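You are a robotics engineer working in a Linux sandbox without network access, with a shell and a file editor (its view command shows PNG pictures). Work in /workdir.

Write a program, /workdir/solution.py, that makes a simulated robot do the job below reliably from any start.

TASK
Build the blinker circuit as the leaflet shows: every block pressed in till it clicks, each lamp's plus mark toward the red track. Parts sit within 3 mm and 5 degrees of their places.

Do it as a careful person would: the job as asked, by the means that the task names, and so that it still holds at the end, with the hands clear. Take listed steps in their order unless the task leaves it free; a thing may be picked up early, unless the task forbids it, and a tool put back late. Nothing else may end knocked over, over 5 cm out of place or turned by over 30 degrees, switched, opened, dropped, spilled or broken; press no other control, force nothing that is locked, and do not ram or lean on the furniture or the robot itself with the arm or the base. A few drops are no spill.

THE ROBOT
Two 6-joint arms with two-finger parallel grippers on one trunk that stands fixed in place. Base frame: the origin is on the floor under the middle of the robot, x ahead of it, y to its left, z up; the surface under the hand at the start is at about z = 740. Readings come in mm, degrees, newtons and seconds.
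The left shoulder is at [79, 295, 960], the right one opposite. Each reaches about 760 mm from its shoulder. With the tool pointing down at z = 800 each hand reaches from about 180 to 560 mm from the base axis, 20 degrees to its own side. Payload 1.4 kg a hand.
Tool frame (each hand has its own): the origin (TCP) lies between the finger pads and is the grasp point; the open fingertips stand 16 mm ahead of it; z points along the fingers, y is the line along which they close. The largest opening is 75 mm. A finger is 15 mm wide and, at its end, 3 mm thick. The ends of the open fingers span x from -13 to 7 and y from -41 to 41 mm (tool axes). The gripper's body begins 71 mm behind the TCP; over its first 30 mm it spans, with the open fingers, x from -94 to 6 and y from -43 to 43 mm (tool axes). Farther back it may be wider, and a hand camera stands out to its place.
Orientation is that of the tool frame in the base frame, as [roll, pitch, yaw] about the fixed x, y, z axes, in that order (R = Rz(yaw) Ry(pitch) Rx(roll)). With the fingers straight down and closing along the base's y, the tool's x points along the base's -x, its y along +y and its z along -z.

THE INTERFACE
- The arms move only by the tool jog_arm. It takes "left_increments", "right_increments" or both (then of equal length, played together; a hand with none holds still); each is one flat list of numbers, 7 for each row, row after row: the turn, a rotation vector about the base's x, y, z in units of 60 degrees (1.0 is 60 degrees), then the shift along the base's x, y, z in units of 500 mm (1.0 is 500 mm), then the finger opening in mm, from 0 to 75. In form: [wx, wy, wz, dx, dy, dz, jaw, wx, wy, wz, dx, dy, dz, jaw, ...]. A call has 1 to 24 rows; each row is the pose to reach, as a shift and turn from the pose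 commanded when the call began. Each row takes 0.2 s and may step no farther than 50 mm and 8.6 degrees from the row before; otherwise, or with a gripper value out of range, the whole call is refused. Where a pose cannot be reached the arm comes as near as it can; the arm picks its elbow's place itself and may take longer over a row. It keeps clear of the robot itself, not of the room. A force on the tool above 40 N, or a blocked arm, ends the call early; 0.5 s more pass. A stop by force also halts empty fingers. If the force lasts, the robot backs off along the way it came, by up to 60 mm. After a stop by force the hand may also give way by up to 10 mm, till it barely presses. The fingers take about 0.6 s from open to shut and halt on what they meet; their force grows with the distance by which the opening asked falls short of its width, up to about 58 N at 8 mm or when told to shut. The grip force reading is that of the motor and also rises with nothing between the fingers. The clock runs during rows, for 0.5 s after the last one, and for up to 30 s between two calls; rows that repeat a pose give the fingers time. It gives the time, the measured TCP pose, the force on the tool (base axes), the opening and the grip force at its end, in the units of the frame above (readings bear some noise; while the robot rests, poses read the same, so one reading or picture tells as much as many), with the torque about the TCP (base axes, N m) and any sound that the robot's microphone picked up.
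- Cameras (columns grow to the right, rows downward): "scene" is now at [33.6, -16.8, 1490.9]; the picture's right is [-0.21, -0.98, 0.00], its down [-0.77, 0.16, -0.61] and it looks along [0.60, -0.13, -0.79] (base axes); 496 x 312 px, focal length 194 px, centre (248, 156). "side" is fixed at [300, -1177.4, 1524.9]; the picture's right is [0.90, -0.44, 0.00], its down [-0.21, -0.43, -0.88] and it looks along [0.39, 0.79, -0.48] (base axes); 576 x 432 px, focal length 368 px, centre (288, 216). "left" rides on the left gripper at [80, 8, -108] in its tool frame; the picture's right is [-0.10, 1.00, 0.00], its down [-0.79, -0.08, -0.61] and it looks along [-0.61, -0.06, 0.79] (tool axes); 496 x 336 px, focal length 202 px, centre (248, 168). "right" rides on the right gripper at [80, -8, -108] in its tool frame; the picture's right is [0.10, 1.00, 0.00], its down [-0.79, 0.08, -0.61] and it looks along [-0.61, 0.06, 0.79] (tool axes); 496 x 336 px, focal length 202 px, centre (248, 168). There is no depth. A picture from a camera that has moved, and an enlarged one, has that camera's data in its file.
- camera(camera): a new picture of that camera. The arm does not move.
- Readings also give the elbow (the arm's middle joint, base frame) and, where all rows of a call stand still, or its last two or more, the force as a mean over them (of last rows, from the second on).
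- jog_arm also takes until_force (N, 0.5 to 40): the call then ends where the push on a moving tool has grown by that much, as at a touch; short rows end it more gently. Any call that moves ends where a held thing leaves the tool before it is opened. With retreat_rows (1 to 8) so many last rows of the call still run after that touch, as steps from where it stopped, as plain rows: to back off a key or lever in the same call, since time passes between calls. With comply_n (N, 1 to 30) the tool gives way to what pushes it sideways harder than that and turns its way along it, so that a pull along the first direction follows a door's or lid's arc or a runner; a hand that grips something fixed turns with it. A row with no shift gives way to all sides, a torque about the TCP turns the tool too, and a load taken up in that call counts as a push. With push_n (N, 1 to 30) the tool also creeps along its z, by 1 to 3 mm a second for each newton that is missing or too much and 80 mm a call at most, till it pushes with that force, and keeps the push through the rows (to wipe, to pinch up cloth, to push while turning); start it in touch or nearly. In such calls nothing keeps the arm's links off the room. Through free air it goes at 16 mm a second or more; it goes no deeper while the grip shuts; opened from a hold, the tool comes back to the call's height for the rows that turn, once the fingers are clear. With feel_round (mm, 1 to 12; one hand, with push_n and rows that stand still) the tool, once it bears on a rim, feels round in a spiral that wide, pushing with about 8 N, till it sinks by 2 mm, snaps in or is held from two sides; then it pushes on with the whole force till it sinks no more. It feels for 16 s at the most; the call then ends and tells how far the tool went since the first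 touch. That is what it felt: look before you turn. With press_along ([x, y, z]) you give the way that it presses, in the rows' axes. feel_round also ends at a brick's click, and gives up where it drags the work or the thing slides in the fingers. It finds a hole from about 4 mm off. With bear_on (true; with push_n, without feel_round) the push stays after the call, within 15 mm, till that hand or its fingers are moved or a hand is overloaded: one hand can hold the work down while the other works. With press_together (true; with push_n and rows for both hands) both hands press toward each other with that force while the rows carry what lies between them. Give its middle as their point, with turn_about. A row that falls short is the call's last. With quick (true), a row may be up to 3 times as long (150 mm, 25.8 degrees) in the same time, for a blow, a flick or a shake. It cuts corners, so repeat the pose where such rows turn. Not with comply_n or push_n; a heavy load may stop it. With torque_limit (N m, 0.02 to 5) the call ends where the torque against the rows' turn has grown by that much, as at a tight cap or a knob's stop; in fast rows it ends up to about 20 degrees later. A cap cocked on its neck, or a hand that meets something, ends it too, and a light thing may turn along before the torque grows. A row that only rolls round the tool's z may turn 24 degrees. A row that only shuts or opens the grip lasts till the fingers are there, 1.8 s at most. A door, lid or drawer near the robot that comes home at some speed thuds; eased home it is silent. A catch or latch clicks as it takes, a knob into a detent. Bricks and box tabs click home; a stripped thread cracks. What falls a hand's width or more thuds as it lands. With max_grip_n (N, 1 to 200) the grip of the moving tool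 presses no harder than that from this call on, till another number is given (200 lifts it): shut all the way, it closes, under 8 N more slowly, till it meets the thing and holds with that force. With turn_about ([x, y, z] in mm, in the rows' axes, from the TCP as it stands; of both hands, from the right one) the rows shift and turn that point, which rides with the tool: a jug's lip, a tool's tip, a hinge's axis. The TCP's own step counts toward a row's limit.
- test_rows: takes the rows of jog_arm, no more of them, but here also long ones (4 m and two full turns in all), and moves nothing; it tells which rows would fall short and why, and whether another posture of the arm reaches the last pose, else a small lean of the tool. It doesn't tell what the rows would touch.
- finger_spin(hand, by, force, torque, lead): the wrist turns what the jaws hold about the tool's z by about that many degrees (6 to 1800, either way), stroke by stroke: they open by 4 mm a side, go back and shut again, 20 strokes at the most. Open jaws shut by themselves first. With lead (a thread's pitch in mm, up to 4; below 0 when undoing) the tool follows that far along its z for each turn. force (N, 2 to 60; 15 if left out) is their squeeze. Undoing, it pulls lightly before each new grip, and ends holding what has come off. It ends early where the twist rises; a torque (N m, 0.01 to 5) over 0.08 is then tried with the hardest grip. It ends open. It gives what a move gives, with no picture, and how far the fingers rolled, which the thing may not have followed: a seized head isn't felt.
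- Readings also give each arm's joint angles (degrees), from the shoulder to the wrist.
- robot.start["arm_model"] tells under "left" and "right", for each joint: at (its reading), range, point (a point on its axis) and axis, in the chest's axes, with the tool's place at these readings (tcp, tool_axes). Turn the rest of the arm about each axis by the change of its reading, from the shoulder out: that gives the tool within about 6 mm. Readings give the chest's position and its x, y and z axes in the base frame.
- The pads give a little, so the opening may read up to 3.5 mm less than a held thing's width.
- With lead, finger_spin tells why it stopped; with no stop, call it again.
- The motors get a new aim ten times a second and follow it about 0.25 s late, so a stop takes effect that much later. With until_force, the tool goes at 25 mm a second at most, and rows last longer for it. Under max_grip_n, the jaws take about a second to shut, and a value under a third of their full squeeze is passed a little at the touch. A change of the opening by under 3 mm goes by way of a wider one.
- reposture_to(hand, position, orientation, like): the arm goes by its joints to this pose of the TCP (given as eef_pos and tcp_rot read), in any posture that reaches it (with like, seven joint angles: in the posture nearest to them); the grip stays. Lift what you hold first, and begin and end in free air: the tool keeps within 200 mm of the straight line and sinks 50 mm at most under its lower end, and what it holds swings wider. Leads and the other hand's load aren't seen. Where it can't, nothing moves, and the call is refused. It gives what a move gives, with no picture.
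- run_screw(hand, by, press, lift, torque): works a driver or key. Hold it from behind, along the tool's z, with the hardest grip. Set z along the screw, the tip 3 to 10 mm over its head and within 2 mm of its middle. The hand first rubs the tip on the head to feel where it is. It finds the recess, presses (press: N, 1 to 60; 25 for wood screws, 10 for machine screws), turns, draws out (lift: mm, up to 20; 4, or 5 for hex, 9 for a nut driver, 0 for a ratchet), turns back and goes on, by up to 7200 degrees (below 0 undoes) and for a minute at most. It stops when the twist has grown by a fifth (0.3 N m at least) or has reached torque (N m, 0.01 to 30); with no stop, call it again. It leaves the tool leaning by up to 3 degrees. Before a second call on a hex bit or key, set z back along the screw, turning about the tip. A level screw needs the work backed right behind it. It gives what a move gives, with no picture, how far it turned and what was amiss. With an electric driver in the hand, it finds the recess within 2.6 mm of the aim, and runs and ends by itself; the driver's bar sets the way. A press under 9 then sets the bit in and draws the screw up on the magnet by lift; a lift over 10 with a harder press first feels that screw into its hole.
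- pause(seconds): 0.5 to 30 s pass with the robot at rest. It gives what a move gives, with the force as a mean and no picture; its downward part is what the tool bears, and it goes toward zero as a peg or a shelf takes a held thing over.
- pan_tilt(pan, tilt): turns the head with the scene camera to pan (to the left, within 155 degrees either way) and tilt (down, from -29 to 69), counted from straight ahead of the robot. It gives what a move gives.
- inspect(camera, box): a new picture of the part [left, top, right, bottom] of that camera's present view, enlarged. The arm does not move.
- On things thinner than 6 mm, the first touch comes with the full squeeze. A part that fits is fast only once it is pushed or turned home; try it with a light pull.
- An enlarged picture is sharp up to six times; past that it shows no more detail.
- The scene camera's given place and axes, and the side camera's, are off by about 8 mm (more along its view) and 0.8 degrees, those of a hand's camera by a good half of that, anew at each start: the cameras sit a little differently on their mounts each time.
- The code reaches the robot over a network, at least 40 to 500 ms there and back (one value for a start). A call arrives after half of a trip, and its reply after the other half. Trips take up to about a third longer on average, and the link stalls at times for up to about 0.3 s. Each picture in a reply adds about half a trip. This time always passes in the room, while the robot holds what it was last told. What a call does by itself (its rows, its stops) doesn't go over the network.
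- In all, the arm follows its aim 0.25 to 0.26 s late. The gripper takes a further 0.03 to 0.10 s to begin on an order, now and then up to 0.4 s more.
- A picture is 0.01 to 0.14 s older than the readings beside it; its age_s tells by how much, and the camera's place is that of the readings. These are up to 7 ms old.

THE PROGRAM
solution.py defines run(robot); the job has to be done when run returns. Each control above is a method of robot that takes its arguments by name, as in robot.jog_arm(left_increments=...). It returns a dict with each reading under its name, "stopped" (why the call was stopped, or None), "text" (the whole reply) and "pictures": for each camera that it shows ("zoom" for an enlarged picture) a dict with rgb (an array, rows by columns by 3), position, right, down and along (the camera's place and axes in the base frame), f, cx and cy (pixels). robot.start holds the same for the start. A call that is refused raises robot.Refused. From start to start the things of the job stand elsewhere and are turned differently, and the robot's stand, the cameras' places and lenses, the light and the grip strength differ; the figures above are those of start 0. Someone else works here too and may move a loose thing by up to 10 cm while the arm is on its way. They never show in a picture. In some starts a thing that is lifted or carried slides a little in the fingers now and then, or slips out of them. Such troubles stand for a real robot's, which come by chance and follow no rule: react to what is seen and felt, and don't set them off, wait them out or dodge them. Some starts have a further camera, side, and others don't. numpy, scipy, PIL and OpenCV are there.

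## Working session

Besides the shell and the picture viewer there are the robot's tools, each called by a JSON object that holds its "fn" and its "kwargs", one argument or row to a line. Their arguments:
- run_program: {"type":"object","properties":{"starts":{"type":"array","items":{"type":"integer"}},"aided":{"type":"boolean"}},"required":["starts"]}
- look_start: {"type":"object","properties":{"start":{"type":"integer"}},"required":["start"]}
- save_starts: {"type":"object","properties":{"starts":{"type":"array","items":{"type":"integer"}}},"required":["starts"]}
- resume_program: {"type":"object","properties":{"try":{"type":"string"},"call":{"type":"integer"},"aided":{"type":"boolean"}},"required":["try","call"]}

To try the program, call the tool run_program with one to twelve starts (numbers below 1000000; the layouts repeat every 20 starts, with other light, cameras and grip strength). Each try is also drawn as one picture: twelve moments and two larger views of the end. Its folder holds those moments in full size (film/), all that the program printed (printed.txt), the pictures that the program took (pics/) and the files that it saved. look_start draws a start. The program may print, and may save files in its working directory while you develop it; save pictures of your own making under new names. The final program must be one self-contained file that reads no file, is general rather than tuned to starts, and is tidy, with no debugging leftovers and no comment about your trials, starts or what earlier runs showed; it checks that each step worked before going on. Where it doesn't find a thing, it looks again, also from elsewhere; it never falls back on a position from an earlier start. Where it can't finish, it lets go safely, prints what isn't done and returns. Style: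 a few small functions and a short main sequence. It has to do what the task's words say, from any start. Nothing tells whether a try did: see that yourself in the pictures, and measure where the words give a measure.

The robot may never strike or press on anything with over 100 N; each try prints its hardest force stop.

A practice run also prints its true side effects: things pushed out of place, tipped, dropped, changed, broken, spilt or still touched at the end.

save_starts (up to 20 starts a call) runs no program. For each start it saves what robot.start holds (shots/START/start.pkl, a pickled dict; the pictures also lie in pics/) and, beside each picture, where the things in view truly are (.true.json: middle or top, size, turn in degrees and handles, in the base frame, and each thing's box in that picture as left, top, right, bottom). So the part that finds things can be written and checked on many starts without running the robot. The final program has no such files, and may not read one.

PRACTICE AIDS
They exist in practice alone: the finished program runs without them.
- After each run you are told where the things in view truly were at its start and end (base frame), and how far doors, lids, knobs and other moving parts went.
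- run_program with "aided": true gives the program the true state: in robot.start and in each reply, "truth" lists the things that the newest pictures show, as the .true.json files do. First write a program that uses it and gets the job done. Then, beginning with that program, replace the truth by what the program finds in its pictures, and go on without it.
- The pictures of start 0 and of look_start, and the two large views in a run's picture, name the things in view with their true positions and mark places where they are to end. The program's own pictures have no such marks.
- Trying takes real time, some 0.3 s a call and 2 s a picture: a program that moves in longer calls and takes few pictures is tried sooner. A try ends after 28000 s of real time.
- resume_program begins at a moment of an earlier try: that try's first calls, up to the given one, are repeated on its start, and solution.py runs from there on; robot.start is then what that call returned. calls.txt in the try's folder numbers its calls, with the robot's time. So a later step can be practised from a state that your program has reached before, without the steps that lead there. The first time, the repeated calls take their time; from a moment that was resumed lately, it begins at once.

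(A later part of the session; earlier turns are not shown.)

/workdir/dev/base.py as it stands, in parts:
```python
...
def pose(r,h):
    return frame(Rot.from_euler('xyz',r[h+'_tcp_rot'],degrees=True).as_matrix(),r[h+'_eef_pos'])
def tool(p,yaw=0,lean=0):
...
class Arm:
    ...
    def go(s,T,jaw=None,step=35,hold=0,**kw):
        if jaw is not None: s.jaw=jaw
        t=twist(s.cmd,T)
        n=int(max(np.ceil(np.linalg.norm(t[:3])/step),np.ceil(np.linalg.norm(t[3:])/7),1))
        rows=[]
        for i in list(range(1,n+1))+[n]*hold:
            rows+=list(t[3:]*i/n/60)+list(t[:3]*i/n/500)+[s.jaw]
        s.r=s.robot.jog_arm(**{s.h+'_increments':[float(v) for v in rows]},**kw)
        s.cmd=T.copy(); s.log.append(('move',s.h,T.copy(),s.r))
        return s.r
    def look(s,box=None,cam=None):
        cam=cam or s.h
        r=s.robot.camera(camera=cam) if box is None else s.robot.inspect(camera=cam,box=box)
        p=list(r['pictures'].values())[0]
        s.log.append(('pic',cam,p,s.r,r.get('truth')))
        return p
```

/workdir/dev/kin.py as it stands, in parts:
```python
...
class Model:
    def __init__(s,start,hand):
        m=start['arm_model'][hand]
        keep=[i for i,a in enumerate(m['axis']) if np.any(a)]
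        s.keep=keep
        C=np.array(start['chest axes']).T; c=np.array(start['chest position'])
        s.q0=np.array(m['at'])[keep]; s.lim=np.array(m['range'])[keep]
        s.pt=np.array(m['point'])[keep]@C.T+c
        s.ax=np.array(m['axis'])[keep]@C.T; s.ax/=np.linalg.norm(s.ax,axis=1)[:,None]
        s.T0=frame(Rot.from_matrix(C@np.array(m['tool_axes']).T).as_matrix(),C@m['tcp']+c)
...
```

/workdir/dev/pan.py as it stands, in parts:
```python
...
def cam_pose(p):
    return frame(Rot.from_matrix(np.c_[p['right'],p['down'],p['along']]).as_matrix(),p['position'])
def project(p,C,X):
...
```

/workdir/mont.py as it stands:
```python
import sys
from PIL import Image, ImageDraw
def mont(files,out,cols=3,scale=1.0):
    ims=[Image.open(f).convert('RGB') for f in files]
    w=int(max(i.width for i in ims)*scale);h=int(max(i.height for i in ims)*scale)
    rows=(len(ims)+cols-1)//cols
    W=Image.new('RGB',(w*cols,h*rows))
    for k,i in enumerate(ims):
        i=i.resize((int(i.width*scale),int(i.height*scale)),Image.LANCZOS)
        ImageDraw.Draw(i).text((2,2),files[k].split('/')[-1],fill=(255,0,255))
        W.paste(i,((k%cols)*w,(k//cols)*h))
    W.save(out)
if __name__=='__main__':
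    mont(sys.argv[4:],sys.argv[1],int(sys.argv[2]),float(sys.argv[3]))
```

```bash
cd /workdir; cat > dev/core.py <<'EOF'
import cv2
import numpy as np
from scipy import ndimage
from scipy.spatial.transform import Rotation

# The panel's drawing, in the panel's frame: origin in the middle of its face, x toward the red track, z up.
SOCKETS = [(x, y + s) for y in (95, -135) for x, s in
           ((67.5, 0), (48.5, 0), (17.5, 0), (-1.5, 0), (-40.5, 0), (-59.5, 9.5), (-59.5, -9.5))]
SOCKETS += [(x, y) for x in (49.5, 30.5) for y in (10, -50)] + [(-20, y) for y in (57.5, 38.5, -78.5, -97.5)]
SOCKETS += [(x, y) for x in (92, -92) for y in (128.5, 147.5, 161.5)]
TRACKS = [[(92, 128.5), (92, -135), (67.5, -135)], [(92, 95), (67.5, 95)], [(92, 10), (49.5, 10)],
          [(92, -50), (49.5, -50)], [(-92, 128.5), (-92, -144.5), (-59.5, -144.5)], [(-92, 85.5), (-59.5, 85.5)],
          [(92, 147.5), (92, 161.5)], [(-92, 147.5), (-92, 161.5)], [(-20, 95), (-20, 57.5)],
          [(-20, -135), (-20, -97.5)], [(-20, 38.5), (-20, 10), (30.5, 10)], [(-20, -78.5), (-20, -50), (30.5, -50)],
          [(-20, 10), (-59.5, -50), (-59.5, -125.5)], [(-20, -50), (-78.8, 39.8), (-78.8, 104.5), (-59.5, 104.5)]]
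TRACKS += [[(a, y), (b, y)] for y in (95, -135) for a, b in ((48.5, 17.5), (-1.5, -40.5))]
UP = np.array([0.0, 0.0, 1.0])
FINGERS_DOWN = np.diag([-1.0, 1.0, -1.0])


def turn(degrees):
    return cv2.Rodrigues(np.radians(np.asarray(degrees, float)))[0]


def frame(place=(0, 0, 0), axes=np.eye(3)):
    pose = np.eye(4)
    pose[:3, :3], pose[:3, 3] = axes, place
    return pose


def nudged(pose, step):
    """The pose shifted by step[:3] (mm) and turned about its origin by step[3:] (degrees)."""
    return frame(pose[:3, 3] + step[:3], turn(step[3:]) @ pose[:3, :3])


def step_between(a, b):
    return np.r_[b[:3, 3] - a[:3, 3], Rotation.from_matrix(b[:3, :3] @ a[:3, :3].T).as_rotvec(degrees=True)]


def raised(pose, height):
    return frame(UP * height) @ pose


def carry(pose, points):
    return np.asarray(points) @ pose[:3, :3].T + pose[:3, 3]


def slopes(function, x, size=0.01):
    base = function(x)
    return np.array([(function(x + e * size) - base) / size for e in np.eye(len(x))]).T


def on_face(points):
    points = np.asarray(points, float)
    return np.concatenate([points, np.zeros(points.shape[:-1] + (1,))], -1)


def hand_pose(place, yaw, lean):
    return frame(place, turn([0, 0, yaw]) @ turn([0, -lean, 0]) @ FINGERS_DOWN)


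class View:
    """A picture with its lens, and the pose of its camera."""

    def __init__(self, picture, pose=None):
        self.rgb = picture["rgb"].astype(np.float32)
        self.f, self.centre = picture["f"], np.array([picture["cx"], picture["cy"]]) - 0.5
        axes = Rotation.from_matrix(np.c_[picture["right"], picture["down"], picture["along"]]).as_matrix()
        self.read_pose = frame(picture["position"], axes)
        self.pose = pose

    def pixels(self, points, pose=None):
        pose = self.pose if pose is None else pose
        local = (points - pose[:3, 3]) @ pose[:3, :3]
        return local[..., :2] / np.maximum(local[..., 2:], 1) * self.f + self.centre

    def at_height(self, pixels, height):
        rays = np.c_[(np.atleast_2d(pixels) - self.centre) / self.f, np.ones(len(np.atleast_2d(pixels)))]
        rays = rays @ self.pose[:3, :3].T
        return self.pose[:3, 3] + rays * (height - self.pose[2, 3]) / np.minimum(rays[:, 2:], -1e-3)


def sample(image, pixels):
    grid = pixels.reshape(pixels.shape[0], -1, 2).astype(np.float32)
    values = cv2.remap(image, grid, None, cv2.INTER_LINEAR, borderValue=(np.nan,) * 4)
    return values.reshape(pixels.shape[:-1] + image.shape[2:])


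def track_points():
    points, ways = [], []
    for track in TRACKS:
        for a, b in zip(np.array(track, float), np.array(track[1:], float)):
            length = np.linalg.norm(b - a)
            for s in np.arange(7, length - 6, 4):
                points.append(a + (b - a) * s / length)
                ways.append((b - a) / length)
    return on_face(points), on_face(ways)


TRACK_POINTS, TRACK_WAYS = track_points()


def search_panel(view, pose, tilts, yaws, reach):
    """Tries camera tilts and turns, and slides the panel's drawing over the picture. Gives the best camera pose."""
    grey, size = view.rgb.min(2), int(max(7, view.f / 18)) | 1
    paper = cv2.morphologyEx(cv2.GaussianBlur(grey, (0, 0), 0.7), cv2.MORPH_CLOSE, np.ones((size, size)))
    ink = np.clip((paper - grey) / (paper + 10), 0, 1) * np.clip((paper / np.percentile(paper, 95) - 0.5) * 5, 0, 1)
    drawing = np.zeros((170, 113), np.float32)
    cv2.polylines(drawing, [np.int32((np.array(t) / 2 + [56, 85]) * 16) for t in TRACKS], False, 1, 1, 8, 4)
    for x, y in SOCKETS:
        cv2.circle(drawing, (int((x / 2 + 56) * 16), int((y / 2 + 85) * 16)), 24, 1, -1, 8, 4)
    drawing = cv2.GaussianBlur(drawing, (0, 0), 1.5)
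    drawing -= drawing.mean()
    n = reach // 2
    grid = on_face(np.stack(np.meshgrid(np.arange(-56 - n, 57 + n), np.arange(-85 - n, 85 + n)), -1) * 2)
    best = (-np.inf, pose)
    for axes in (turn([0, 0, yaw]) @ turn([a, b, 0]) for a in tilts for b in tilts for yaw in yaws):
        trial = frame(pose[:3, 3], axes @ pose[:3, :3])
        flat = cv2.GaussianBlur(np.nan_to_num(sample(ink, view.pixels(grid, trial))), (0, 0), 1.2)
        _, score, _, at = cv2.minMaxLoc(cv2.matchTemplate(np.minimum(flat, 0.15), drawing, cv2.TM_CCORR))
        if score > best[0]:
            trial[:2, 3] -= (np.array(at) - n) * 2
            best = (score, trial)
    return best[1]


def match_tracks(view, pose, reach):
    """Where the printed tracks lie near their expected places: points, their pixels, and the normals there."""
    across, offsets = np.cross(UP, TRACK_WAYS), np.arange(-reach - 4, reach + 4.01, 0.25)
    lines = TRACK_POINTS[:, None] + offsets[:, None] * across[:, None]
    grey = view.rgb.min(2)
    profile = np.mean([sample(grey, view.pixels(lines + k * TRACK_WAYS[:, None], pose)) for k in (-1, 0, 1)], 0)
    smooth = ndimage.gaussian_filter1d(profile, 2.8, axis=1)
    sides = np.array([np.roll(smooth, 12, 1), np.roll(smooth, -12, 1)])
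    paper = sides.min(0)
    depth = np.nan_to_num((paper - smooth) / (sides.max(0) + 1)) * (paper > 0.8 * sides.max(0))
    depth *= (np.abs(offsets) <= reach) * (1 - 0.3 * (offsets / reach) ** 2)
    rows, best = np.arange(len(lines)), depth.argmax(1)
    weight = np.nan_to_num(0.85 * paper[rows, best, None] - profile).clip(0)
    weight *= np.abs(offsets - offsets[best, None]) < 2.6
    found = TRACK_POINTS + across * ((weight @ offsets) / (weight.sum(1) + 1e-6))[:, None]
    here = view.pixels(TRACK_POINTS, pose)
    normal = (view.pixels(TRACK_POINTS + TRACK_WAYS, pose) - here)[:, ::-1] * [-1, 1]
    normal /= np.linalg.norm(normal, axis=1, keepdims=True) + 1e-9
    scale = np.abs(((view.pixels(TRACK_POINTS + across, pose) - here) * normal).sum(1))
    good = (depth[rows, best] > 0.12) & (weight.sum(1) > 0) & (scale > 0.4)
    return TRACK_POINTS[good], view.pixels(found[good], pose), normal[good]


def match_sockets(view, pose, reach):
    """The same for the sockets' dark middles; each one counts twice, along the picture's two axes."""
    offsets = np.arange(-reach - 6, reach + 6.01, 0.5)
    grid, bright = on_face(np.stack(np.meshgrid(offsets, offsets), -1)), view.rgb.max(2)
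    points, pixels = [], []
    for socket in on_face(SOCKETS):
        where = view.pixels(socket + grid, pose)
        patch = sample(bright, where)
        if np.isnan(patch).mean() > 0.4 or np.linalg.norm(where[0, 0] - where[[0, 1], [1, 0]], axis=1).min() < 0.3:
            continue
        patch = np.nan_to_num(patch)
        smooth = cv2.GaussianBlur(patch, (0, 0), 2) + 1e3 * (np.linalg.norm(grid, axis=2) > reach)
        dark, middle = smooth.min(), grid.reshape(-1, 3)[smooth.argmin()]
        ring = patch[np.abs(np.linalg.norm(grid - middle, axis=2) - 5.25) < 0.75]
        if dark >= 0.5 * np.median(ring) or np.percentile(ring, 25) < 0.7 * np.median(ring):
            continue
        for _ in range(3):
            weight = (0.7 * dark + 0.3 * np.median(ring) - patch).clip(1e-6)
            weight *= np.linalg.norm(grid - middle, axis=2) < 2.6
            middle = np.tensordot(weight, grid) / weight.sum()
        points += [socket] * 2
        pixels += [view.pixels(socket + middle, pose)] * 2
    return np.reshape(points, (-1, 3)), np.reshape(pixels, (-1, 2)), np.tile(np.eye(2), (len(points) // 2, 1))


def fit_pose(misses, pose, expected, spread, scale):
    """Robust fit of a pose to pixel misses, held to an expected pose. Gives the pose and its covariance."""
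    prior = np.linalg.inv(spread)
    for _ in range(5):
        miss, slope = misses(pose), slopes(lambda step: misses(nudged(pose, step)), np.zeros(6))
        weighted = slope.T / (scale ** 2 + miss ** 2)
        covariance = np.linalg.inv(weighted @ slope + prior)
        pose = nudged(pose, covariance @ (prior @ step_between(pose, expected) - weighted @ miss))
    return pose, covariance


def fit_panel(view, pose, expected, spread, reaches):
    """The camera's pose over the panel, its covariance, and how many marks agree with it."""
    for reach in reaches:
        points, pixels, normals = map(np.concatenate, zip(match_tracks(view, pose, reach),
                                                          match_sockets(view, pose, reach)))

        def misses(camera):
            return ((view.pixels(points, camera) - pixels) * normals).sum(1)
        pose, covariance = fit_pose(misses, pose, expected, spread, reach / 4)
    return pose, covariance, int((np.abs(misses(pose)) < 0.5).sum())


class Arm:
    """One arm. It learns from pictures of the panel where its hand truly is, and moves in the panel's frame."""
    FRICTION = np.array([0.35, 1.25, 0.9, 0.9, 0.75, 0.6])   # degrees by which each joint trails its command
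    PLAY = np.array([0.2, 0.06, 0.02, 0.04, 0.07, 0.05])     # degrees by which each link trails its motor
    # Spread of the unknowns: joint offsets, sag, the arm's base, the camera's mount, a rest that varies with place.
    SPREAD = np.r_[1.5, 1.5, 1.5, 3, 3, 2, 1, 1, 1, 20, 20, 10, 1, 1, 5, 3, 3, 3, 0.5, 0.5, 0.5,
                   0.5, 0.5, 0.5, 0.12, 0.12, 0.12]

    def __init__(self, robot, side):
        self.robot, self.side, self.sign = robot, side, 1 if side == "left" else -1
        start, model = robot.start, robot.start["arm_model"][side]
        chest = frame(start["chest position"], np.array(start["chest axes"]).T)
        self.joints = [i for i, axis in enumerate(model["axis"]) if np.any(axis)]
        self.zero, self.limits, pivots, axes = (np.array(model[key])[self.joints]
                                                for key in ("at", "range", "point", "axis"))
        self.pivots, self.axes = carry(chest, pivots), axes @ chest[:3, :3].T
        self.axes /= np.linalg.norm(self.axes, axis=1, keepdims=True)
        self.home = self.read_pose(start)
        self.mount = np.linalg.inv(self.home) @ View(start["pictures"][side]).read_pose
        self.command, self.aim, self.jaw = self.home, self.zero, 75
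        self.base = frame()
        self.unknowns, self.covariance = np.zeros(len(self.SPREAD)), np.diag(self.SPREAD ** 2)
        self.q = self.zero
        self.take_reading(start)

    def read_pose(self, reply):
        axes = Rotation.from_euler("xyz", reply[self.side + "_tcp_rot"], degrees=True).as_matrix()
        return frame(reply[self.side + "_eef_pos"], axes)

    def chain(self, q):
        """The tool's pose by the arm's drawing, and how it changes with each joint."""
        pose, axes, pivots = np.eye(4), [], []
        for axis, pivot, angle in zip(self.axes, self.pivots, q - self.zero):
            axes.append(pose[:3, :3] @ axis)
            pivots.append(carry(pose, pivot))
            spin = turn(axis * angle)
            pose = pose @ frame(pivot - spin @ pivot, spin)
        pose = pose @ self.home
        return pose, np.vstack([np.radians(np.cross(axes, pose[:3, 3] - pivots)).T, np.transpose(axes)])

    def tool(self, q=None, unknowns=None):
        """The tool's true pose, at the present or at given joint readings."""
        x = self.unknowns if unknowns is None else unknowns
        q = self.q - self.PLAY * np.tanh((self.aim - self.q) / 0.4) if q is None else q
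        pose, slope = self.chain(q)
        lever = np.degrees(slope[2]) + np.cross(slope[3:].T, pose[:3, :3] @ [-44, 0, -120])[:, 2]
        pose = self.chain(q + x[:6] + np.r_[0, x[6:9], 0, 0] * lever / 400)[0]
        pose = nudged(frame(self.pivots[0]), x[9:15]) @ frame(-self.pivots[0]) @ pose
        return self.base @ pose @ nudged(frame(), x[15:21] + x[21:])

    def solve(self, goal, q=None, pose_at=None):
        """Joint readings that bring the tool to the goal, and by how much they miss it."""
        q, weights = self.q if q is None else q, np.array([1, 1, 1, 4, 4, 4])
        axes = np.eye(6) if pose_at else np.kron(np.eye(2), self.base[:3, :3])
        for _ in range(40):
            miss = step_between((pose_at or self.tool)(q), goal) * weights
            if np.abs(miss).max() < 0.02:
                break
            slope = axes @ self.chain(q)[1] * weights[:, None]
            step = np.linalg.solve(slope.T @ slope + 0.05 * np.eye(6), slope.T @ miss)
            q = np.clip(q + step * min(1, 15 / np.abs(step).max()), *self.limits.T)
        return q, np.abs(miss).max()

    def take_reading(self, reply):
        self.reply, before = reply, self.q
        q = np.array(reply[self.side + "_joint angles"])[self.joints]
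        pose, slope = self.chain(q)
        weights = np.array([0.15, 0.15, 0.15, 1, 1, 1])
        rows = np.vstack([slope * weights[:, None], np.eye(6)])
        miss = np.r_[step_between(pose, self.read_pose(reply)) * weights, np.zeros(6)]
        self.q = q + np.linalg.lstsq(rows, miss, rcond=None)[0]
        self.gap = reply[self.side + "_finger_gap"]
        self.force = np.array(reply[self.side + "_contact_force"])
        keep = np.r_[np.ones(21), np.full(6, 0.95 * np.exp(-np.linalg.norm(self.q - before) / 25))]
        self.unknowns *= keep
        self.covariance = self.covariance * np.outer(keep, keep) + np.diag((1 - keep ** 2) * self.SPREAD ** 2)

    def jog(self, aim, jaw=None, pace=1.0, hold=0, **options):
        """Commands the joints to the aim along a straight line of the tool."""
        self.jaw = self.jaw if jaw is None else jaw
        goal = self.chain(aim)[0]
        step = step_between(self.command, goal)
        count = int(np.ceil(max(np.linalg.norm(step[:3]) / 40, np.linalg.norm(step[3:]) / 8, 1e-3) / pace))
        shares = np.r_[np.linspace(0, 1, count + 1)[1:], np.ones(hold)]
        for first in range(0, len(shares), 24):
            part = shares[first:first + 24] - (shares[first - 1] if first else 0)
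            rows = np.c_[np.outer(part, np.r_[step[3:] / 60, step[:3] / 500]), np.full(len(part), self.jaw)]
            reply = self.robot.jog_arm(**{self.side + "_increments": rows.ravel().tolist()}, **options)
            if reply["stopped"]:
                break
        self.command, self.aim = goal, aim
        self.take_reading(reply)
        return reply

    def move(self, goal, **options):
        """Moves the tool to the goal, allowing for the joints' friction."""
        q = self.solve(goal)[0]
        return self.jog(q + self.FRICTION * np.clip((q - self.q) / 0.15, -1, 1), **options)

    def anchor(self):
        """Makes the command known again after a call in which the robot chose it."""
        pose = self.chain(self.q)[0]
        angles = Rotation.from_matrix(pose[:3, :3]).as_euler("xyz", degrees=True)
        reply = self.robot.reposture_to(hand=self.side, position=pose[:3, 3].tolist(), orientation=angles.tolist(),
                                        like=self.reply[self.side + "_joint angles"])
        self.command, self.aim = pose, self.q
        self.take_reading(reply)

    def picture(self, box=None):
        reply = self.robot.inspect(camera=self.side, box=box) if box else self.robot.camera(camera=self.side)
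        return View(next(iter(reply["pictures"].values())), self.tool() @ self.mount)

    def sight(self, view, guess=None):
        """Corrects the arm's model by the panel as the view shows it. Tells how many marks agreed."""
        def shift(x):
            return step_between(view.pose, self.tool(None, x) @ self.mount)
        slope = slopes(shift, self.unknowns)
        spread = slope @ self.covariance @ slope.T
        pose, covariance, marks = fit_panel(view, view.pose if guess is None else guess, view.pose, spread, (7, 4, 2))
        if marks >= 15:
            seen, before = step_between(view.pose, pose), self.unknowns
            for _ in range(3):
                slope = slopes(shift, self.unknowns)
                spread = slope @ self.covariance @ slope.T
                gain = self.covariance @ slope.T @ np.linalg.inv(spread)
                self.unknowns = before + gain @ (seen - shift(self.unknowns) + slope @ (self.unknowns - before))
            self.covariance = self.covariance - gain @ (spread - covariance) @ gain.T
            view.pose = pose
        return marks
EOF
cat > dev/rec.py <<'EOF'
import pickle, numpy as np
class Rec:
    "records every call for offline work"
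    def __init__(s,robot): s.r=robot; s.start=robot.start; s.Refused=robot.Refused; s.log=[('start',{},robot.start)]; s.truth=robot.start.get('truth')
    def __getattr__(s,n):
        def f(**kw):
            r=getattr(s.r,n)(**kw); s.log.append((n,kw,r))
            if r.get('truth'): s.truth=r['truth']
            return r
        return f
    def save(s): pickle.dump(s.log,open('log.pkl','wb'))
EOF
cat > solution.py <<'EOF'
import sys; sys.path.insert(0,'/workdir/dev')
from core import *
from rec import Rec
import pickle
np.set_printoptions(precision=2,suppress=True,linewidth=200)
O=np.array([426,-20,774.])
def calibrate(a):
    a.base=frame(-O)
    a.move(hand_pose((-80,a.sign*90,190),-a.sign*20,0),hold=1)
    v=a.picture(); g=search_panel(v,v.pose,(-6,-3,0,3,6),range(-12,13,3),120)
    print(a.sight(v,g))
    for p,yaw,lean in (((-50,a.sign*60,90),0,20),((-20,a.sign*70,70),-a.sign*80,15),((-40,a.sign*170,120),0,10)):
        a.move(hand_pose(p,yaw,lean),hold=1); v=a.picture(); p0=v.pose
        g=search_panel(v,v.pose,(-2,0,2),(-2,0,2),20)
        print(a.sight(v,g),step_between(p0,v.pose))
        if lean==20: a.picture([165,95,331,207])
def tr(robot,name,near):
    c=[t for t in robot.truth if t['name'].startswith(name)]
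    t=min(c,key=lambda t:np.linalg.norm(np.array(t['centre'])-O-near)); print('   truth',np.array(t['centre'])-O,t['yaw'],t['tilt'],t['foot_top_z']); return t
def servo(a,goal,n=4,tol=0.7):
    for i in range(n):
        a.move(goal,hold=1); e=step_between(a.tool(),goal); print('   servo',e)
        if np.abs(e[:3]).max()<tol: break
def say(a,r): print('  ',r['stopped'],a.tool()[:3,3],'F',a.force,'gap',a.gap,r[a.side+'_finger_force'],'u',a.aim-a.q,[l for l in r['text'].split('\n') if not l.startswith(('left_','right_','chest','head','t:','left joints','right joints'))])
def run(robot):
    robot=Rec(robot); views=[]
    try:
        L,R=Arm(robot,'left'),Arm(robot,'right')
        calibrate(R); R.move(hand_pose((-100,-300,160),0,0)); calibrate(L)
        def shot(a,box,tag):
            v=a.picture(box); views.append((tag,v,a.tool())); return v
        grip=hand_pose((-2,0,20),0,20)
        src=frame((-90,301,-8),turn([0,0,-90])); src=frame((-10,301,-8))
        G=src@grip
        L.move(raised(G,50),jaw=45); print(L.sight(shot(L,None,'pre'))); shot(L,[165,60,331,172],'prez')
        servo(L,raised(G,25)); servo(L,G); shot(L,[186,110,310,194],'at')
        r=L.jog(L.aim,jaw=0,hold=3); say(L,r); shot(L,[186,110,310,194],'shut'); tr(robot,'blue res',src[:3,3])
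        for dz in (5,10,20,50):
            r=L.move(raised(G,dz),pace=0.2); say(L,r)
        shot(L,[186,110,310,194],'up'); tr(robot,'blue res',src[:3,3])
        dst=frame((8,95,0)); G=dst@grip
        L.move(raised(G,60)); servo(L,raised(G,30)); print(L.sight(shot(L,None,'over'))); shot(L,[186,100,310,184],'overz');tr(robot,'blue res',dst[:3,3]); print(L.tool()@np.linalg.inv(grip))
        R.move(hand_pose((-20,-90,70),80,30)); print(R.sight(shot(R,None,'side')))
        c=views[-1][1].pixels(np.array([8,95,35.])); shot(R,[int(c[0]-41),int(c[1]-28),int(c[0]+42),int(c[1]+28)],'sidez')
        shot(R,[int(c[0]-120),int(c[1]-40),int(c[0]+120),int(c[1]+122)],'sidez2')
    finally:
        robot.save(); pickle.dump(views,open('views.pkl','wb'))
EOF
```

```text
(no output)
```

{"fn": "run_program", "kwargs": {
  "starts": [8],
  "aided": true
}}

```text
start 8: the program ran to its end; ended at 53 s after 49 calls; force stops 0; side effects: bl r3 is still touched; picture: runs/008_start8/film.png
truly, at the start (base frame, mm): transistor block middle [496.0, 215.0, 774.0], turned -90.0 degrees; transistor block middle [336.0, -321.0, 774.0], turned 0.0 degrees; capacitor block middle [336.0, 215.0, 776.0], turned -90.0 degrees; capacitor block middle [496.0, -321.0, 776.0], turned -90.0 degrees; yellow resistor block middle [416.0, -255.0, 773.0], turned -90.0 degrees; yellow resistor block middle [336.0, 281.0, 773.0], turned 0.0 degrees; blue resistor block middle [416.0, 281.0, 773.0], turned -90.0 degrees; blue resistor block middle [496.0, -255.0, 773.0], turned 0.0 degrees; red lamp block middle [416.0, -321.0, 776.0], turned -90.0 degrees; green lamp block middle [416.0, 215.0, 776.0], turned 0.0 degrees; key block middle [336.0, -255.0, 774.0], turned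 -90.0 degrees; bridge block middle [496.0, 281.0, 770.0], turned -90.0 degrees; knurled nut middle [519.0, -445.0, 757.0], turned 180.0 degrees; socket panel middle [426.0, -20.0, 762.0], turned -90.0 degrees; blue work board middle [416.0, -20.0, 753.0], turned -90.0 degrees; red banana plug middle [520.0, 360.0, 746.0], turned 94.0 degrees
truly, at the end (base frame, mm): transistor block middle [496.0, 215.0, 774.0], turned -90.0 degrees; transistor block middle [336.0, -321.0, 774.0], turned 0.0 degrees; capacitor block middle [336.0, 215.0, 776.0], turned -90.0 degrees; capacitor block middle [496.0, -321.0, 776.0], turned -90.0 degrees; yellow resistor block middle [416.0, -255.0, 773.0], turned -90.0 degrees; yellow resistor block middle [336.0, 281.0, 773.0], turned 0.0 degrees; blue resistor block middle [435.0, 70.0, 811.0], turned -90.0 degrees; blue resistor block middle [496.0, -255.0, 773.0], turned 0.0 degrees; red lamp block middle [416.0, -321.0, 776.0], turned -90.0 degrees; green lamp block middle [416.0, 215.0, 776.0], turned 0.0 degrees; key block middle [336.0, -255.0, 774.0], turned -90.0 degrees; bridge block middle [496.0, 281.0, 770.0], turned -90.0 degrees; socket panel middle [426.0, -20.0, 762.0], turned -90.0 degrees; blue work board middle [416.0, -20.0, 753.0], turned -90.0 degrees; blinker leaflet middle [711.0, -84.0, 873.0], turned -97.0 degrees; red banana plug middle [520.0, 360.0, 746.0], turned 94.0 degrees
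252
258 [ 1.05 -0.82  1.99  0.07  0.11 -0.1 ]
208 [ 0.07  3.78  0.66 -0.27  0.32  0.09]
282 [-0.66  0.65  0.27  0.17  0.03 -0.05]
241
259 [-0.62  0.77 -1.29  0.23  0.12 -0.01]
235 [ 3.21 -3.82 -0.13 -0.03 -0.27 -0.31]
291 [-0.92  0.15  0.56 -0.27  0.14  0.11]
62
   servo [ 3.51 -0.41  5.14 -0.18 -0.97  0.14]
   servo [-3.91  0.37  0.91 -0.03  0.22 -0.16]
   servo [ 3.44  0.22  2.61 -0.08 -0.76 -0.1 ]
   servo [ 0.86 -0.28  1.12 -0.09 -0.23  0.02]
   servo [ 4.22  0.16  3.02 -0.09 -0.38  0.06]
   servo [ 2.3   1.11  0.98 -0.14 -0.38  0.11]
   servo [-1.08  0.12 -0.12 -0.03  0.24 -0.06]
   servo [ 0.75  0.59  0.21 -0.12 -0.18  0.05]
   None [-12.95 306.    12.02] F [ 1.3  0.7 -0.3] gap 18.2 52.8 u [ 0.2  -0.43  0.24  0.52 -1.28  0.01] []
   truth [-10. 300.  -1.] -90.0 1 [753.0, 794.0]
   None [-13.36 305.98  14.87] F [ 0.5  1.3 -3.9] gap 18.2 53.1 u [ 0.25 -1.54 -0.94  0.83 -1.88  0.72] []
   None [-13.55 305.86  20.55] F [ 0.1  0.9 -3.1] gap 18.2 52.9 u [ 0.26 -1.45 -0.86  0.58 -1.88  0.58] []
   None [-12.02 302.18  31.22] F [-0.7  0.3 -2.8] gap 18.2 52.5 u [ 0.2  -1.38 -0.79  0.82 -0.7   0.5 ] []
   None [-12.07 302.04  60.84] F [-1.1  0.7 -3.1] gap 18.2 52.8 u [ 0.17 -1.17 -1.26  1.41  0.19  0.35] []
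   truth [ -9. 295.  48.] -90.0 0 [802.0, 843.0]
   servo [ 4.64 -3.75  6.07 -0.72 -1.12 -0.04]
   servo [ 0.98 -1.47  4.2  -0.17 -0.37 -0.08]
   servo [ 1.07 -2.31  2.47 -0.19 -0.4  -0.13]
   servo [ 1.56 -1.16  2.56 -0.16 -0.37  0.03]
176
   truth [ 8. 90. 36.] -90.0 0 [790.0, 830.0]
[[ 1.    0.    0.01  4.79]
 [-0.    1.   -0.01 96.08]
 [-0.01  0.01  1.   27.25]
 [ 0.    0.    0.    1.  ]]
228
```

```bash
cd /workdir; d=$(ls -d runs/* | tail -1); cat $d/printed.txt; ls $d/pics/*.png | xargs -n1 basename | tr '\n' ' '
```

```text
252
258 [ 1.05 -0.82  1.99  0.07  0.11 -0.1 ]
208 [ 0.07  3.78  0.66 -0.27  0.32  0.09]
282 [-0.66  0.65  0.27  0.17  0.03 -0.05]
241
259 [-0.62  0.77 -1.29  0.23  0.12 -0.01]
235 [ 3.21 -3.82 -0.13 -0.03 -0.27 -0.31]
291 [-0.92  0.15  0.56 -0.27  0.14  0.11]
62
   servo [ 3.51 -0.41  5.14 -0.18 -0.97  0.14]
   servo [-3.91  0.37  0.91 -0.03  0.22 -0.16]
   servo [ 3.44  0.22  2.61 -0.08 -0.76 -0.1 ]
   servo [ 0.86 -0.28  1.12 -0.09 -0.23  0.02]
   servo [ 4.22  0.16  3.02 -0.09 -0.38  0.06]
   servo [ 2.3   1.11  0.98 -0.14 -0.38  0.11]
   servo [-1.08  0.12 -0.12 -0.03  0.24 -0.06]
   servo [ 0.75  0.59  0.21 -0.12 -0.18  0.05]
   None [-12.95 306.    12.02] F [ 1.3  0.7 -0.3] gap 18.2 52.8 u [ 0.2  -0.43  0.24  0.52 -1.28  0.01] []
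   truth [-10. 300.  -1.] -90.0 1 [753.0, 794.0]
   None [-13.36 305.98  14.87] F [ 0.5  1.3 -3.9] gap 18.2 53.1 u [ 0.25 -1.54 -0.94  0.83 -1.88  0.72] []
   None [-13.55 305.86  20.55] F [ 0.1  0.9 -3.1] gap 18.2 52.9 u [ 0.26 -1.45 -0.86  0.58 -1.88  0.58] []
   None [-12.02 302.18  31.22] F [-0.7  0.3 -2.8] gap 18.2 52.5 u [ 0.2  -1.38 -0.79  0.82 -0.7   0.5 ] []
   None [-12.07 302.04  60.84] F [-1.1  0.7 -3.1] gap 18.2 52.8 u [ 0.17 -1.17 -1.26  1.41  0.19  0.35] []
   truth [ -9. 295.  48.] -90.0 0 [802.0, 843.0]
   servo [ 4.64 -3.75  6.07 -0.72 -1.12 -0.04]
   servo [ 0.98 -1.47  4.2  -0.17 -0.37 -0.08]
   servo [ 1.07 -2.31  2.47 -0.19 -0.4  -0.13]
   servo [ 1.56 -1.16  2.56 -0.16 -0.37  0.03]
176
   truth [ 8. 90. 36.] -90.0 0 [790.0, 830.0]
[[ 1.    0.    0.01  4.79]
 [-0.    1.   -0.01 96.08]
 [-0.01  0.01  1.   27.25]
 [ 0.    0.    0.    1.  ]]
228
000_left.png 000_right.png 000_scene.png 000_side.png 002_right.png 005_right.png 006_zoom.png 008_right.png 011_right.png 014_left.png 017_left.png 018_zoom.png 020_left.png 023_left.png 025_left.png 026_zoom.png 037_zoom.png 039_zoom.png 045_zoom.png 052_left.png 053_zoom.png 055_right.png 056_zoom.png 057_zoom.png 
```

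```bash
cd /workdir; d=runs/008_start8/pics; python3 mont.py pics/m.png 3 1.2 $d/{018_zoom,025_left,037_zoom,039_zoom,045_zoom,052_left,053_zoom,056_zoom,057_zoom}.png
```

```text
(no output)
```

View /workdir/pics/m.png

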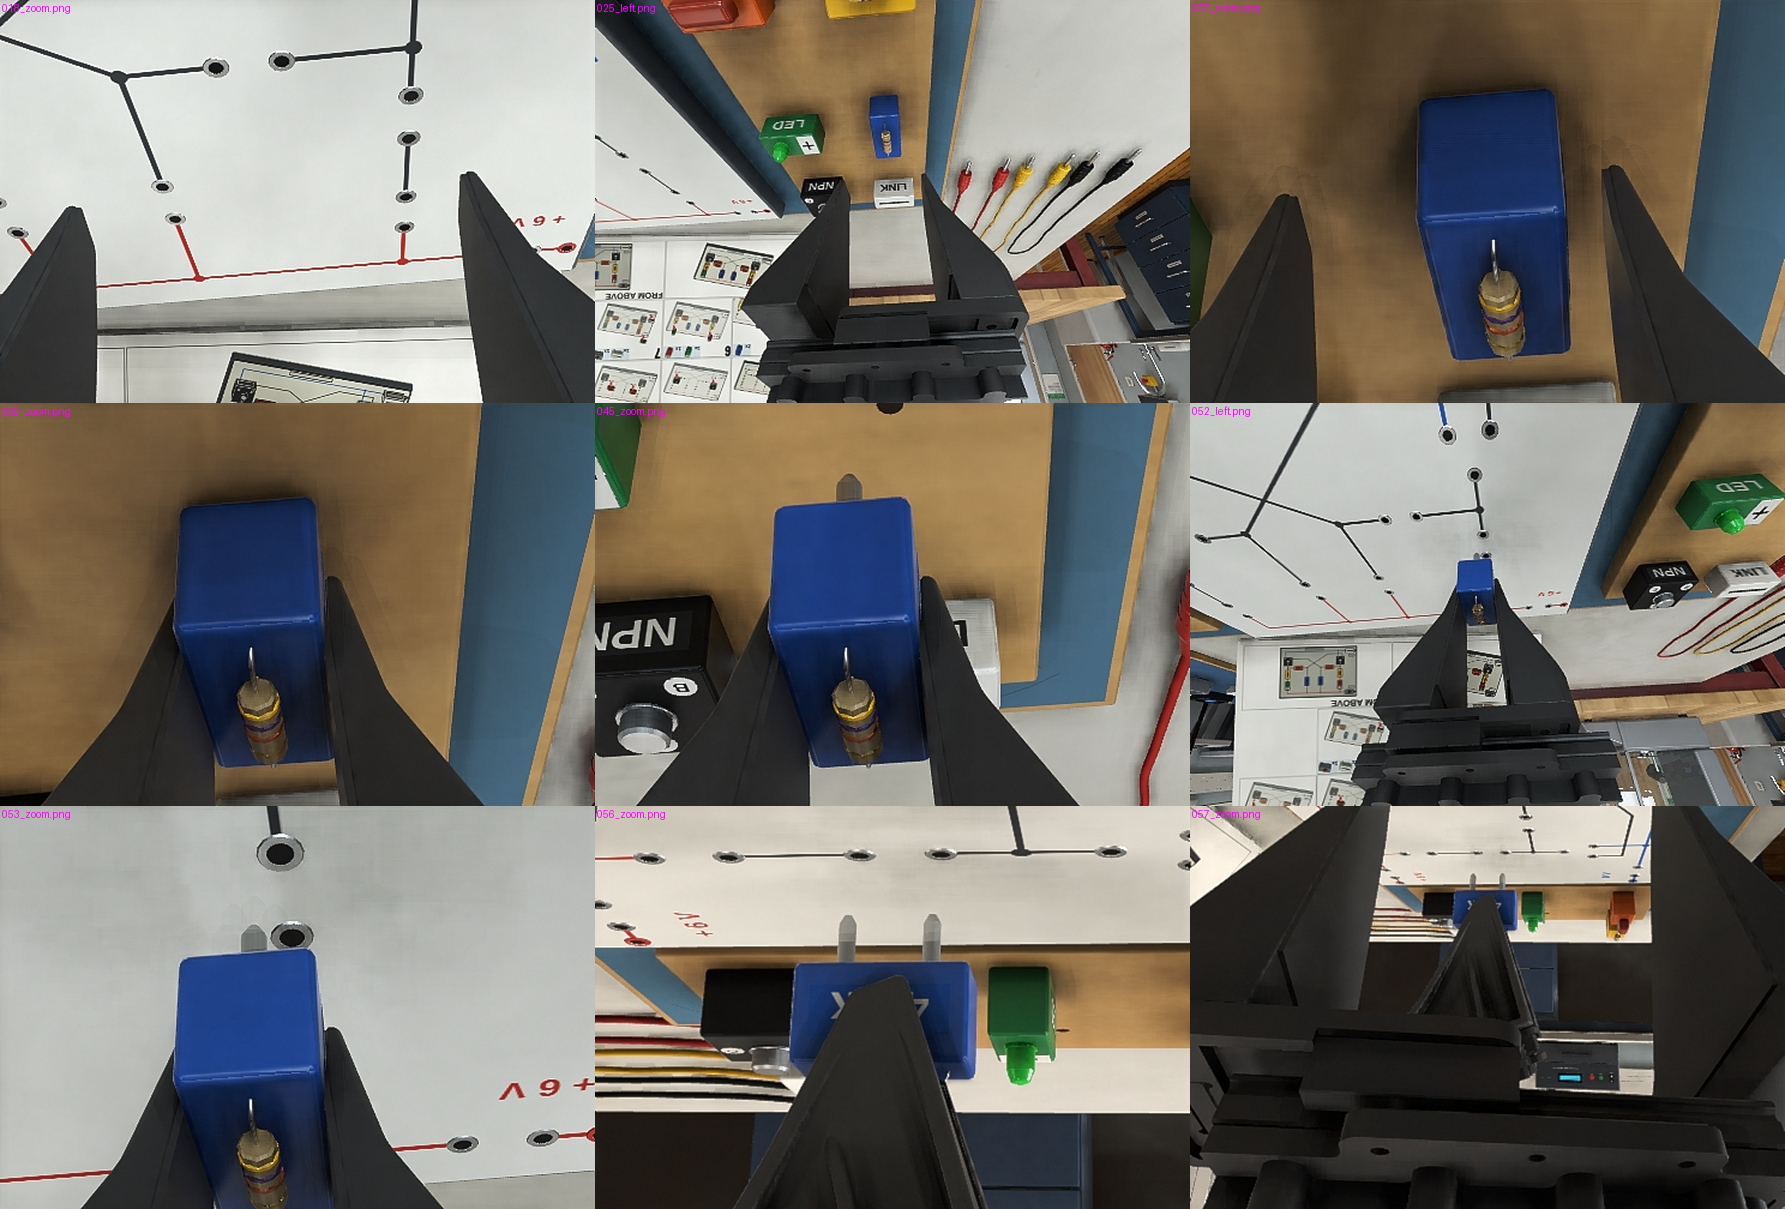

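```bash
cd /workdir; cat > /tmp/a.py <<'EOF'
import sys; sys.path.insert(0,'dev')
from core import *
import pickle
np.set_printoptions(precision=2,suppress=True,linewidth=200)
mounts={('005_start13','left'):[-1.3,-2.1,4.0,0.16,0.21,0.07],('005_start13','right'):[-3.1,-0.9,0.8,.51,0,0.01],('005_start8','left'):[1.4,4.25,1.9,-.29,.14,-.1],('005_start8','right'):[-5.2,-1.1,0.92,.04,.08,.06]}
data=pickle.load(open('/tmp/cal.pkl','rb'))
ims=[]
for (run,h),m in mounts.items():
    log=pickle.load(open(f'runs/{run}/log.pkl','rb'))
    P=[e for e in log if e[0]=='pic' and e[1]==h and e[2]['f']>300]
    K=nudged(data[run,h][1],np.array(m))
    st=log[0][1]; K0=np.linalg.inv(frame(st[h+'_eef_pos'],Rotation.from_euler('xyz',st[h+'_tcp_rot'],degrees=True).as_matrix()))@View(st['pictures'][h]).read_pose
    print(run,h,'start mount',K0[:3,3],step_between(K0,data[run,h][1]))
    v=View(P[0][2],K); gap=np.mean([e[3][h+'_finger_gap'] for e in P])
    g=np.max([e[2]['rgb'].astype('f').mean(2) for e in P[1:5]],0); ims.append(g[200:])
    mask=g<(np.percentile(g,60)+np.percentile(g,1))/2
    lab,n=ndimage.label(mask); rays=[]
    for s in (-1,1):
        c=v.pixels(np.array([0,s*(gap/2+4),5.])).astype(int)
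        idx=[i for i in np.unique(lab[-1]) if i]; 
        i=min(idx,key=lambda i:abs(np.nonzero(lab==i)[1].mean()-c[0])+1e3*((lab==i).sum()<200))
        yy,xx=np.nonzero(lab==i); top=yy.min(); sel=yy<top+4
        uv=np.array([xx[sel].mean(),yy[sel].mean()]); r=K[:3,:3]@np.r_[(uv-v.centre)/v.f,1]
        X=K[:3,3]+r*(16-K[2,3])/r[2]; print('   ',uv,X,'beyond gap',abs(X[1])-gap/2)
cv2.imwrite('pics/m.png',np.vstack([np.hstack(ims[:2]),np.hstack(ims[2:])]))
EOF
python3 /tmp/a.py
```

```text
005_start13 left start mount [  80.01    7.67 -108.41] [-0.39 -0.13  0.46 -0.02  0.02  0.06]
    [139.78 270.04] [  1.44 -41.1   16.  ] beyond gap 3.654747602587335
    [370.84 250.94] [ 1.47 40.24 16.  ] beyond gap 2.785512090685792
005_start13 right start mount [  79.89   -7.54 -106.61] [-0.13 -0.09 -0.13  0.06 -0.01 -0.03]
    [142.26 234.79] [  4.84 -38.92  16.  ] beyond gap 1.3159819251523075
    [366.9  254.97] [ 4.87 39.55 16.  ] beyond gap 1.9527339614986943
005_start8 left start mount [  79.47    7.88 -107.97] [ 0.15 -0.15  0.18 -0.07 -0.09 -0.07]
    [122.39 266.04] [  5.15 -39.96  16.  ] beyond gap 2.5131202598738724
    [343.76 246.93] [ 5.46 38.89 16.  ] beyond gap 1.4414934242096749
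005_start8 right start mount [  79.74   -7.53 -107.35] [ 0.19 -0.11  0.24 -0.03 -0.02 -0.05]
    [138.82 232.85] [  4.21 -39.21  16.  ] beyond gap 1.7122668415283684
    [366.92 254.81] [ 3.26 40.44 16.  ] beyond gap 2.9374917298432095[ WARN:0@0.562] global loadsave.cpp:1063 imwrite_ Unsupported depth image for selected encoder is fallbacked to CV_8U.
```

View /workdir/pics/m.png

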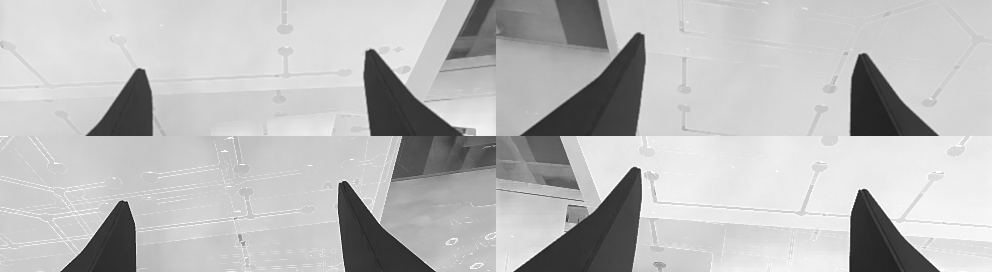

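```bash
cd /workdir; cat >> dev/core.py <<'EOF'

    def measure_mount(self, views):
        """Finds where the camera sits from the open fingertips, which alone stay dark in all the views."""
        view, grey = views[0], np.max([v.rgb.mean(2) for v in views], 0)
        parts = ndimage.label(grey < (np.percentile(grey, 60) + np.percentile(grey, 1)) / 2)[0]
        tips, seen = np.array([(4.7, s * (self.gap / 2 + 2), 16) for s in (-1, 1)]), []
        for tip in tips:
            column, row = view.pixels(tip + [-12, np.sign(tip[1]) * 6, -22], self.mount).astype(int)
            rows, columns = np.nonzero(parts == parts[row, column])
            end = rows < rows.min() + view.f / 100
            seen.append((columns[end].mean(), rows[end].mean()))

        def misses(camera):
            return (view.pixels(tips, camera) - seen).ravel()
        mount = self.mount
        for scale in (50, 1):
            mount = fit_pose(misses, mount, self.mount, np.diag([100, 100, 100, 1e-4, 1e-4, 1e-4]), scale / 5)[0]
        if np.abs(misses(mount)).max() > 4 or np.linalg.norm(mount[:3, 3] - self.mount[:3, 3]) > 15:
            return False
        self.mount = mount
        return True
EOF
cat > dev/blk.py <<'EOF'
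from core import *
HEIGHT, ROUND, PIN = 22.0, 1.0, 13.0

def outline(size, eye):
    """Points on a rounded block's outline as seen from the eye (both in the block's frame), and the edges' ways."""
    half = np.array(size) / 2 - ROUND
    middle = UP * size[2] / 2
    points, ways, outward = [], [], []
    for along in range(3):
        a, b = np.eye(3)[(along + 1) % 3], np.eye(3)[(along + 2) % 3]
        for a, b in ((a, b), (a, -b), (-a, b), (-a, -b)):
            edge, way = middle + (a + b) * half, np.eye(3)[along]
            normal = np.cross(way, eye - edge)
            normal *= np.sign(normal @ (a + b)) / np.linalg.norm(normal)
            if min(normal @ a, normal @ b) < 0:
                continue
            for s in np.linspace(-half[along] + 2, half[along] - 2, int(half[along] / 1.5)):
                points.append(edge + way * s + normal * ROUND)
                ways.append(way)
                outward.append(normal)
    return np.array(points), np.array(ways), np.array(outward)


def match_outline(view, size, pose, reach, free):
    points, ways, outward = outline(size, carry(np.linalg.inv(pose), view.pose[:3, 3]))
    keep = free(points)
    points, ways, outward = points[keep], ways[keep], outward[keep]
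    offsets = np.arange(-reach - 1.5, reach + 1.51, 0.1)
    lines = points[:, None] + offsets[:, None] * outward[:, None]
    tone = np.sqrt(view.rgb)
    profile = np.mean([sample(tone, view.pixels(carry(pose, lines + k * ways[:, None])))
                       for k in (-1.2, -0.6, 0, 0.6, 1.2)], 0)
    blur = max(2.5, 8 * np.linalg.norm(pose[:3, 3] - view.pose[:3, 3]) / view.f)
    change = np.nan_to_num(np.linalg.norm(ndimage.gaussian_filter1d(profile, blur, axis=1, order=1), axis=2)) * blur
    rows, best = np.arange(len(points)), (change * (np.abs(offsets) <= reach) * (1 - 0.4 * (offsets / reach) ** 2)).argmax(1).clip(1, len(offsets) - 2)
    low, peak, high = (change[rows, best + k] for k in (-1, 0, 1))
    good = (peak > 0.12) & (peak > low) & (peak > high)
    shift = offsets[best] + 0.05 * (high - low) / np.maximum(2 * peak - low - high, 1e-6)
    here = view.pixels(carry(pose, points))
    normal = (view.pixels(carry(pose, points + ways)) - here)[:, ::-1] * [-1, 1]
    normal /= np.linalg.norm(normal, axis=1, keepdims=True)
    found = view.pixels(carry(pose, points + outward * shift[:, None]))
    return points[good], found[good], normal[good], len(points)


def fit_block(view, size, pose, expected, spread, reaches, free=lambda points: np.ones(len(points), bool)):
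    """A block's pose from its outline, and the share of the outline that agrees."""
    scale = view.f / np.linalg.norm(pose[:3, 3] - view.pose[:3, 3])
    for reach in reaches:
        points, pixels, normals, count = match_outline(view, size, pose, reach, free)

        def misses(block):
            return ((view.pixels(carry(block, points)) - pixels) * normals).sum(1) / scale
        pose, covariance = fit_pose(misses, pose, expected, spread, reach / 6)
    return pose, (np.abs(misses(pose)) < 0.3).sum() / count, (points, pixels, misses(pose))


def draw(view, size, pose, info=None, S=2):
    im = cv2.resize(view.rgb[..., ::-1].astype(np.uint8), None, fx=S, fy=S, interpolation=cv2.INTER_CUBIC)
    f = lambda uv: tuple(map(int, np.clip((uv + 0.5) * S, -9999, 9999)))
    pts = outline(size, carry(np.linalg.inv(pose), view.pose[:3, 3]))[0]
    for u in view.pixels(carry(pose, pts)): cv2.circle(im, f(u), 2, (0, 0, 255), -1)
    if info:
        for u in info[1]: cv2.circle(im, f(u), 1, (0, 255, 0), -1)
    pins = [(-9.5, 0, -PIN), (9.5, 0, -PIN)] if size[1] < 30 else [(9.5, 0, -PIN), (-9.5, 9.5, -PIN), (-9.5, -9.5, -PIN)]
    for u in view.pixels(carry(pose, np.array(pins))): cv2.drawMarker(im, f(u), (255, 0, 255), cv2.MARKER_CROSS, 9)
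    return im
EOF
cat > /tmp/a.py <<'EOF'
import sys; sys.path.insert(0,'dev')
import blk
from blk import *
import pickle
np.set_printoptions(precision=2,suppress=True,linewidth=200)
V={t:(v,T) for t,v,T in pickle.load(open('runs/008_start8/views.pkl','rb'))}
ims=[]
for H,r in ((20,1),(21,1),(22,1),(23,1),(22,.5),(22,1.5),(22,2)):
  blk.ROUND=r; print(H,r)
  for tag,p in (('prez',(-10,301,-8)),('at',(-10,301,-8)),('overz',(8,90,29)),('sidez',(8,90,29))):
    v,T=V[tag]; P=frame(p); size=(38,19,H)
    free=(lambda p:(p[:,0]<-11)|(p[:,0]>17.5)) if tag=='overz' else (lambda p:np.ones(len(p),bool))
    Q,share,info=fit_block(v,size,P,P,np.diag([5,5,5,3,3,3.])**2,(5,3,1.5,.8,.6),free)
    print('   ',tag,step_between(P,Q),round(share,2),np.median(np.abs(info[2])).round(3))
    if (H,r)==(22,1): ims.append(draw(v,size,Q,info))
cv2.imwrite('pics/m.png',np.vstack([np.hstack([i[:,200:800] for i in ims[:2]]),np.hstack([i[:,200:800] for i in ims[2:]])]))
EOF
python3 /tmp/a.py
```

```text
20 1
    prez [-3.95  0.94 -0.67  0.45  1.03  1.01] 0.89 0.023
    at [ 2.76  1.05  2.48  0.96 -3.16  0.21] 0.72 0.062
    overz [ 1.92 -0.05 -1.82  0.56  1.67 -1.46] 0.69 0.029
    sidez [ 0.62 -3.56  0.03  2.41 -0.45 -2.85] 0.59 0.018
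21 1
    prez [-4.84  0.92 -0.75  0.09 -2.    0.98] 0.72 0.041
    at [ 3.59  0.69  1.24  0.03 -1.77 -0.17] 0.78 0.039
    overz [ 2.12  0.07 -2.68  1.61  3.75 -1.08] 0.77 0.034
    sidez [ 0.97 -1.2  -0.87  1.18  0.24 -1.04] 0.74 0.027
22 1
    prez [-4.58  0.94 -2.1   0.19  0.68  0.91] 0.96 0.024
    at [ 3.94  0.73  0.3   0.07  0.1  -0.27] 0.91 0.029
    overz [ 2.62 -0.12 -3.83  0.66  5.46 -1.01] 0.65 0.031
    sidez [ 1.25 -0.22 -1.63 -1.94  0.43 -0.12] 0.67 0.023
23 1
    prez [-3.54  0.98 -4.13  0.65  1.45  1.12] 0.88 0.033
    at [ 4.48  0.66 -0.77 -0.07  1.72 -0.43] 0.83 0.023
    overz [ 7.55 -0.79 -7.36  0.81  1.75  0.34] 0.57 0.027
    sidez [ 1.38 -0.02 -2.32 -6.    0.49  0.05] 0.65 0.032
22 0.5
    prez [-3.8   0.97 -3.15  0.44  1.1   0.94] 0.88 0.02
    at [ 4.7   0.66 -0.26 -0.05  0.46 -0.31] 0.92 0.027
    overz [ 5.51 -0.5  -5.93  0.72  4.35 -0.28] 0.63 0.044
    sidez [ 1.58  1.75 -2.13 -2.08  0.57  0.39] 0.62 0.016
22 1.5
    prez [-4.94  0.92 -1.4   0.11 -0.66  0.91] 0.8 0.026
    at [ 3.39  0.75  0.73  0.14 -0.45 -0.2 ] 0.93 0.028
    overz [ 2.96 -0.11 -3.98  1.28  4.14 -0.59] 0.69 0.025
    sidez [ 0.97 -1.9  -1.22 -1.7   0.32 -0.53] 0.68 0.025
22 2
    prez [-5.28  0.9  -0.68 -0.07 -2.28  0.87] 0.77 0.025
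    at [ 2.95  0.88  1.09  0.52 -1.17 -0.16] 0.8 0.042
    overz [ 1.81  0.25 -2.93  1.81  3.58 -0.27] 0.85 0.022
    sidez [ 0.68 -3.58 -0.96 -2.5   0.39 -0.84] 0.64 0.024
```

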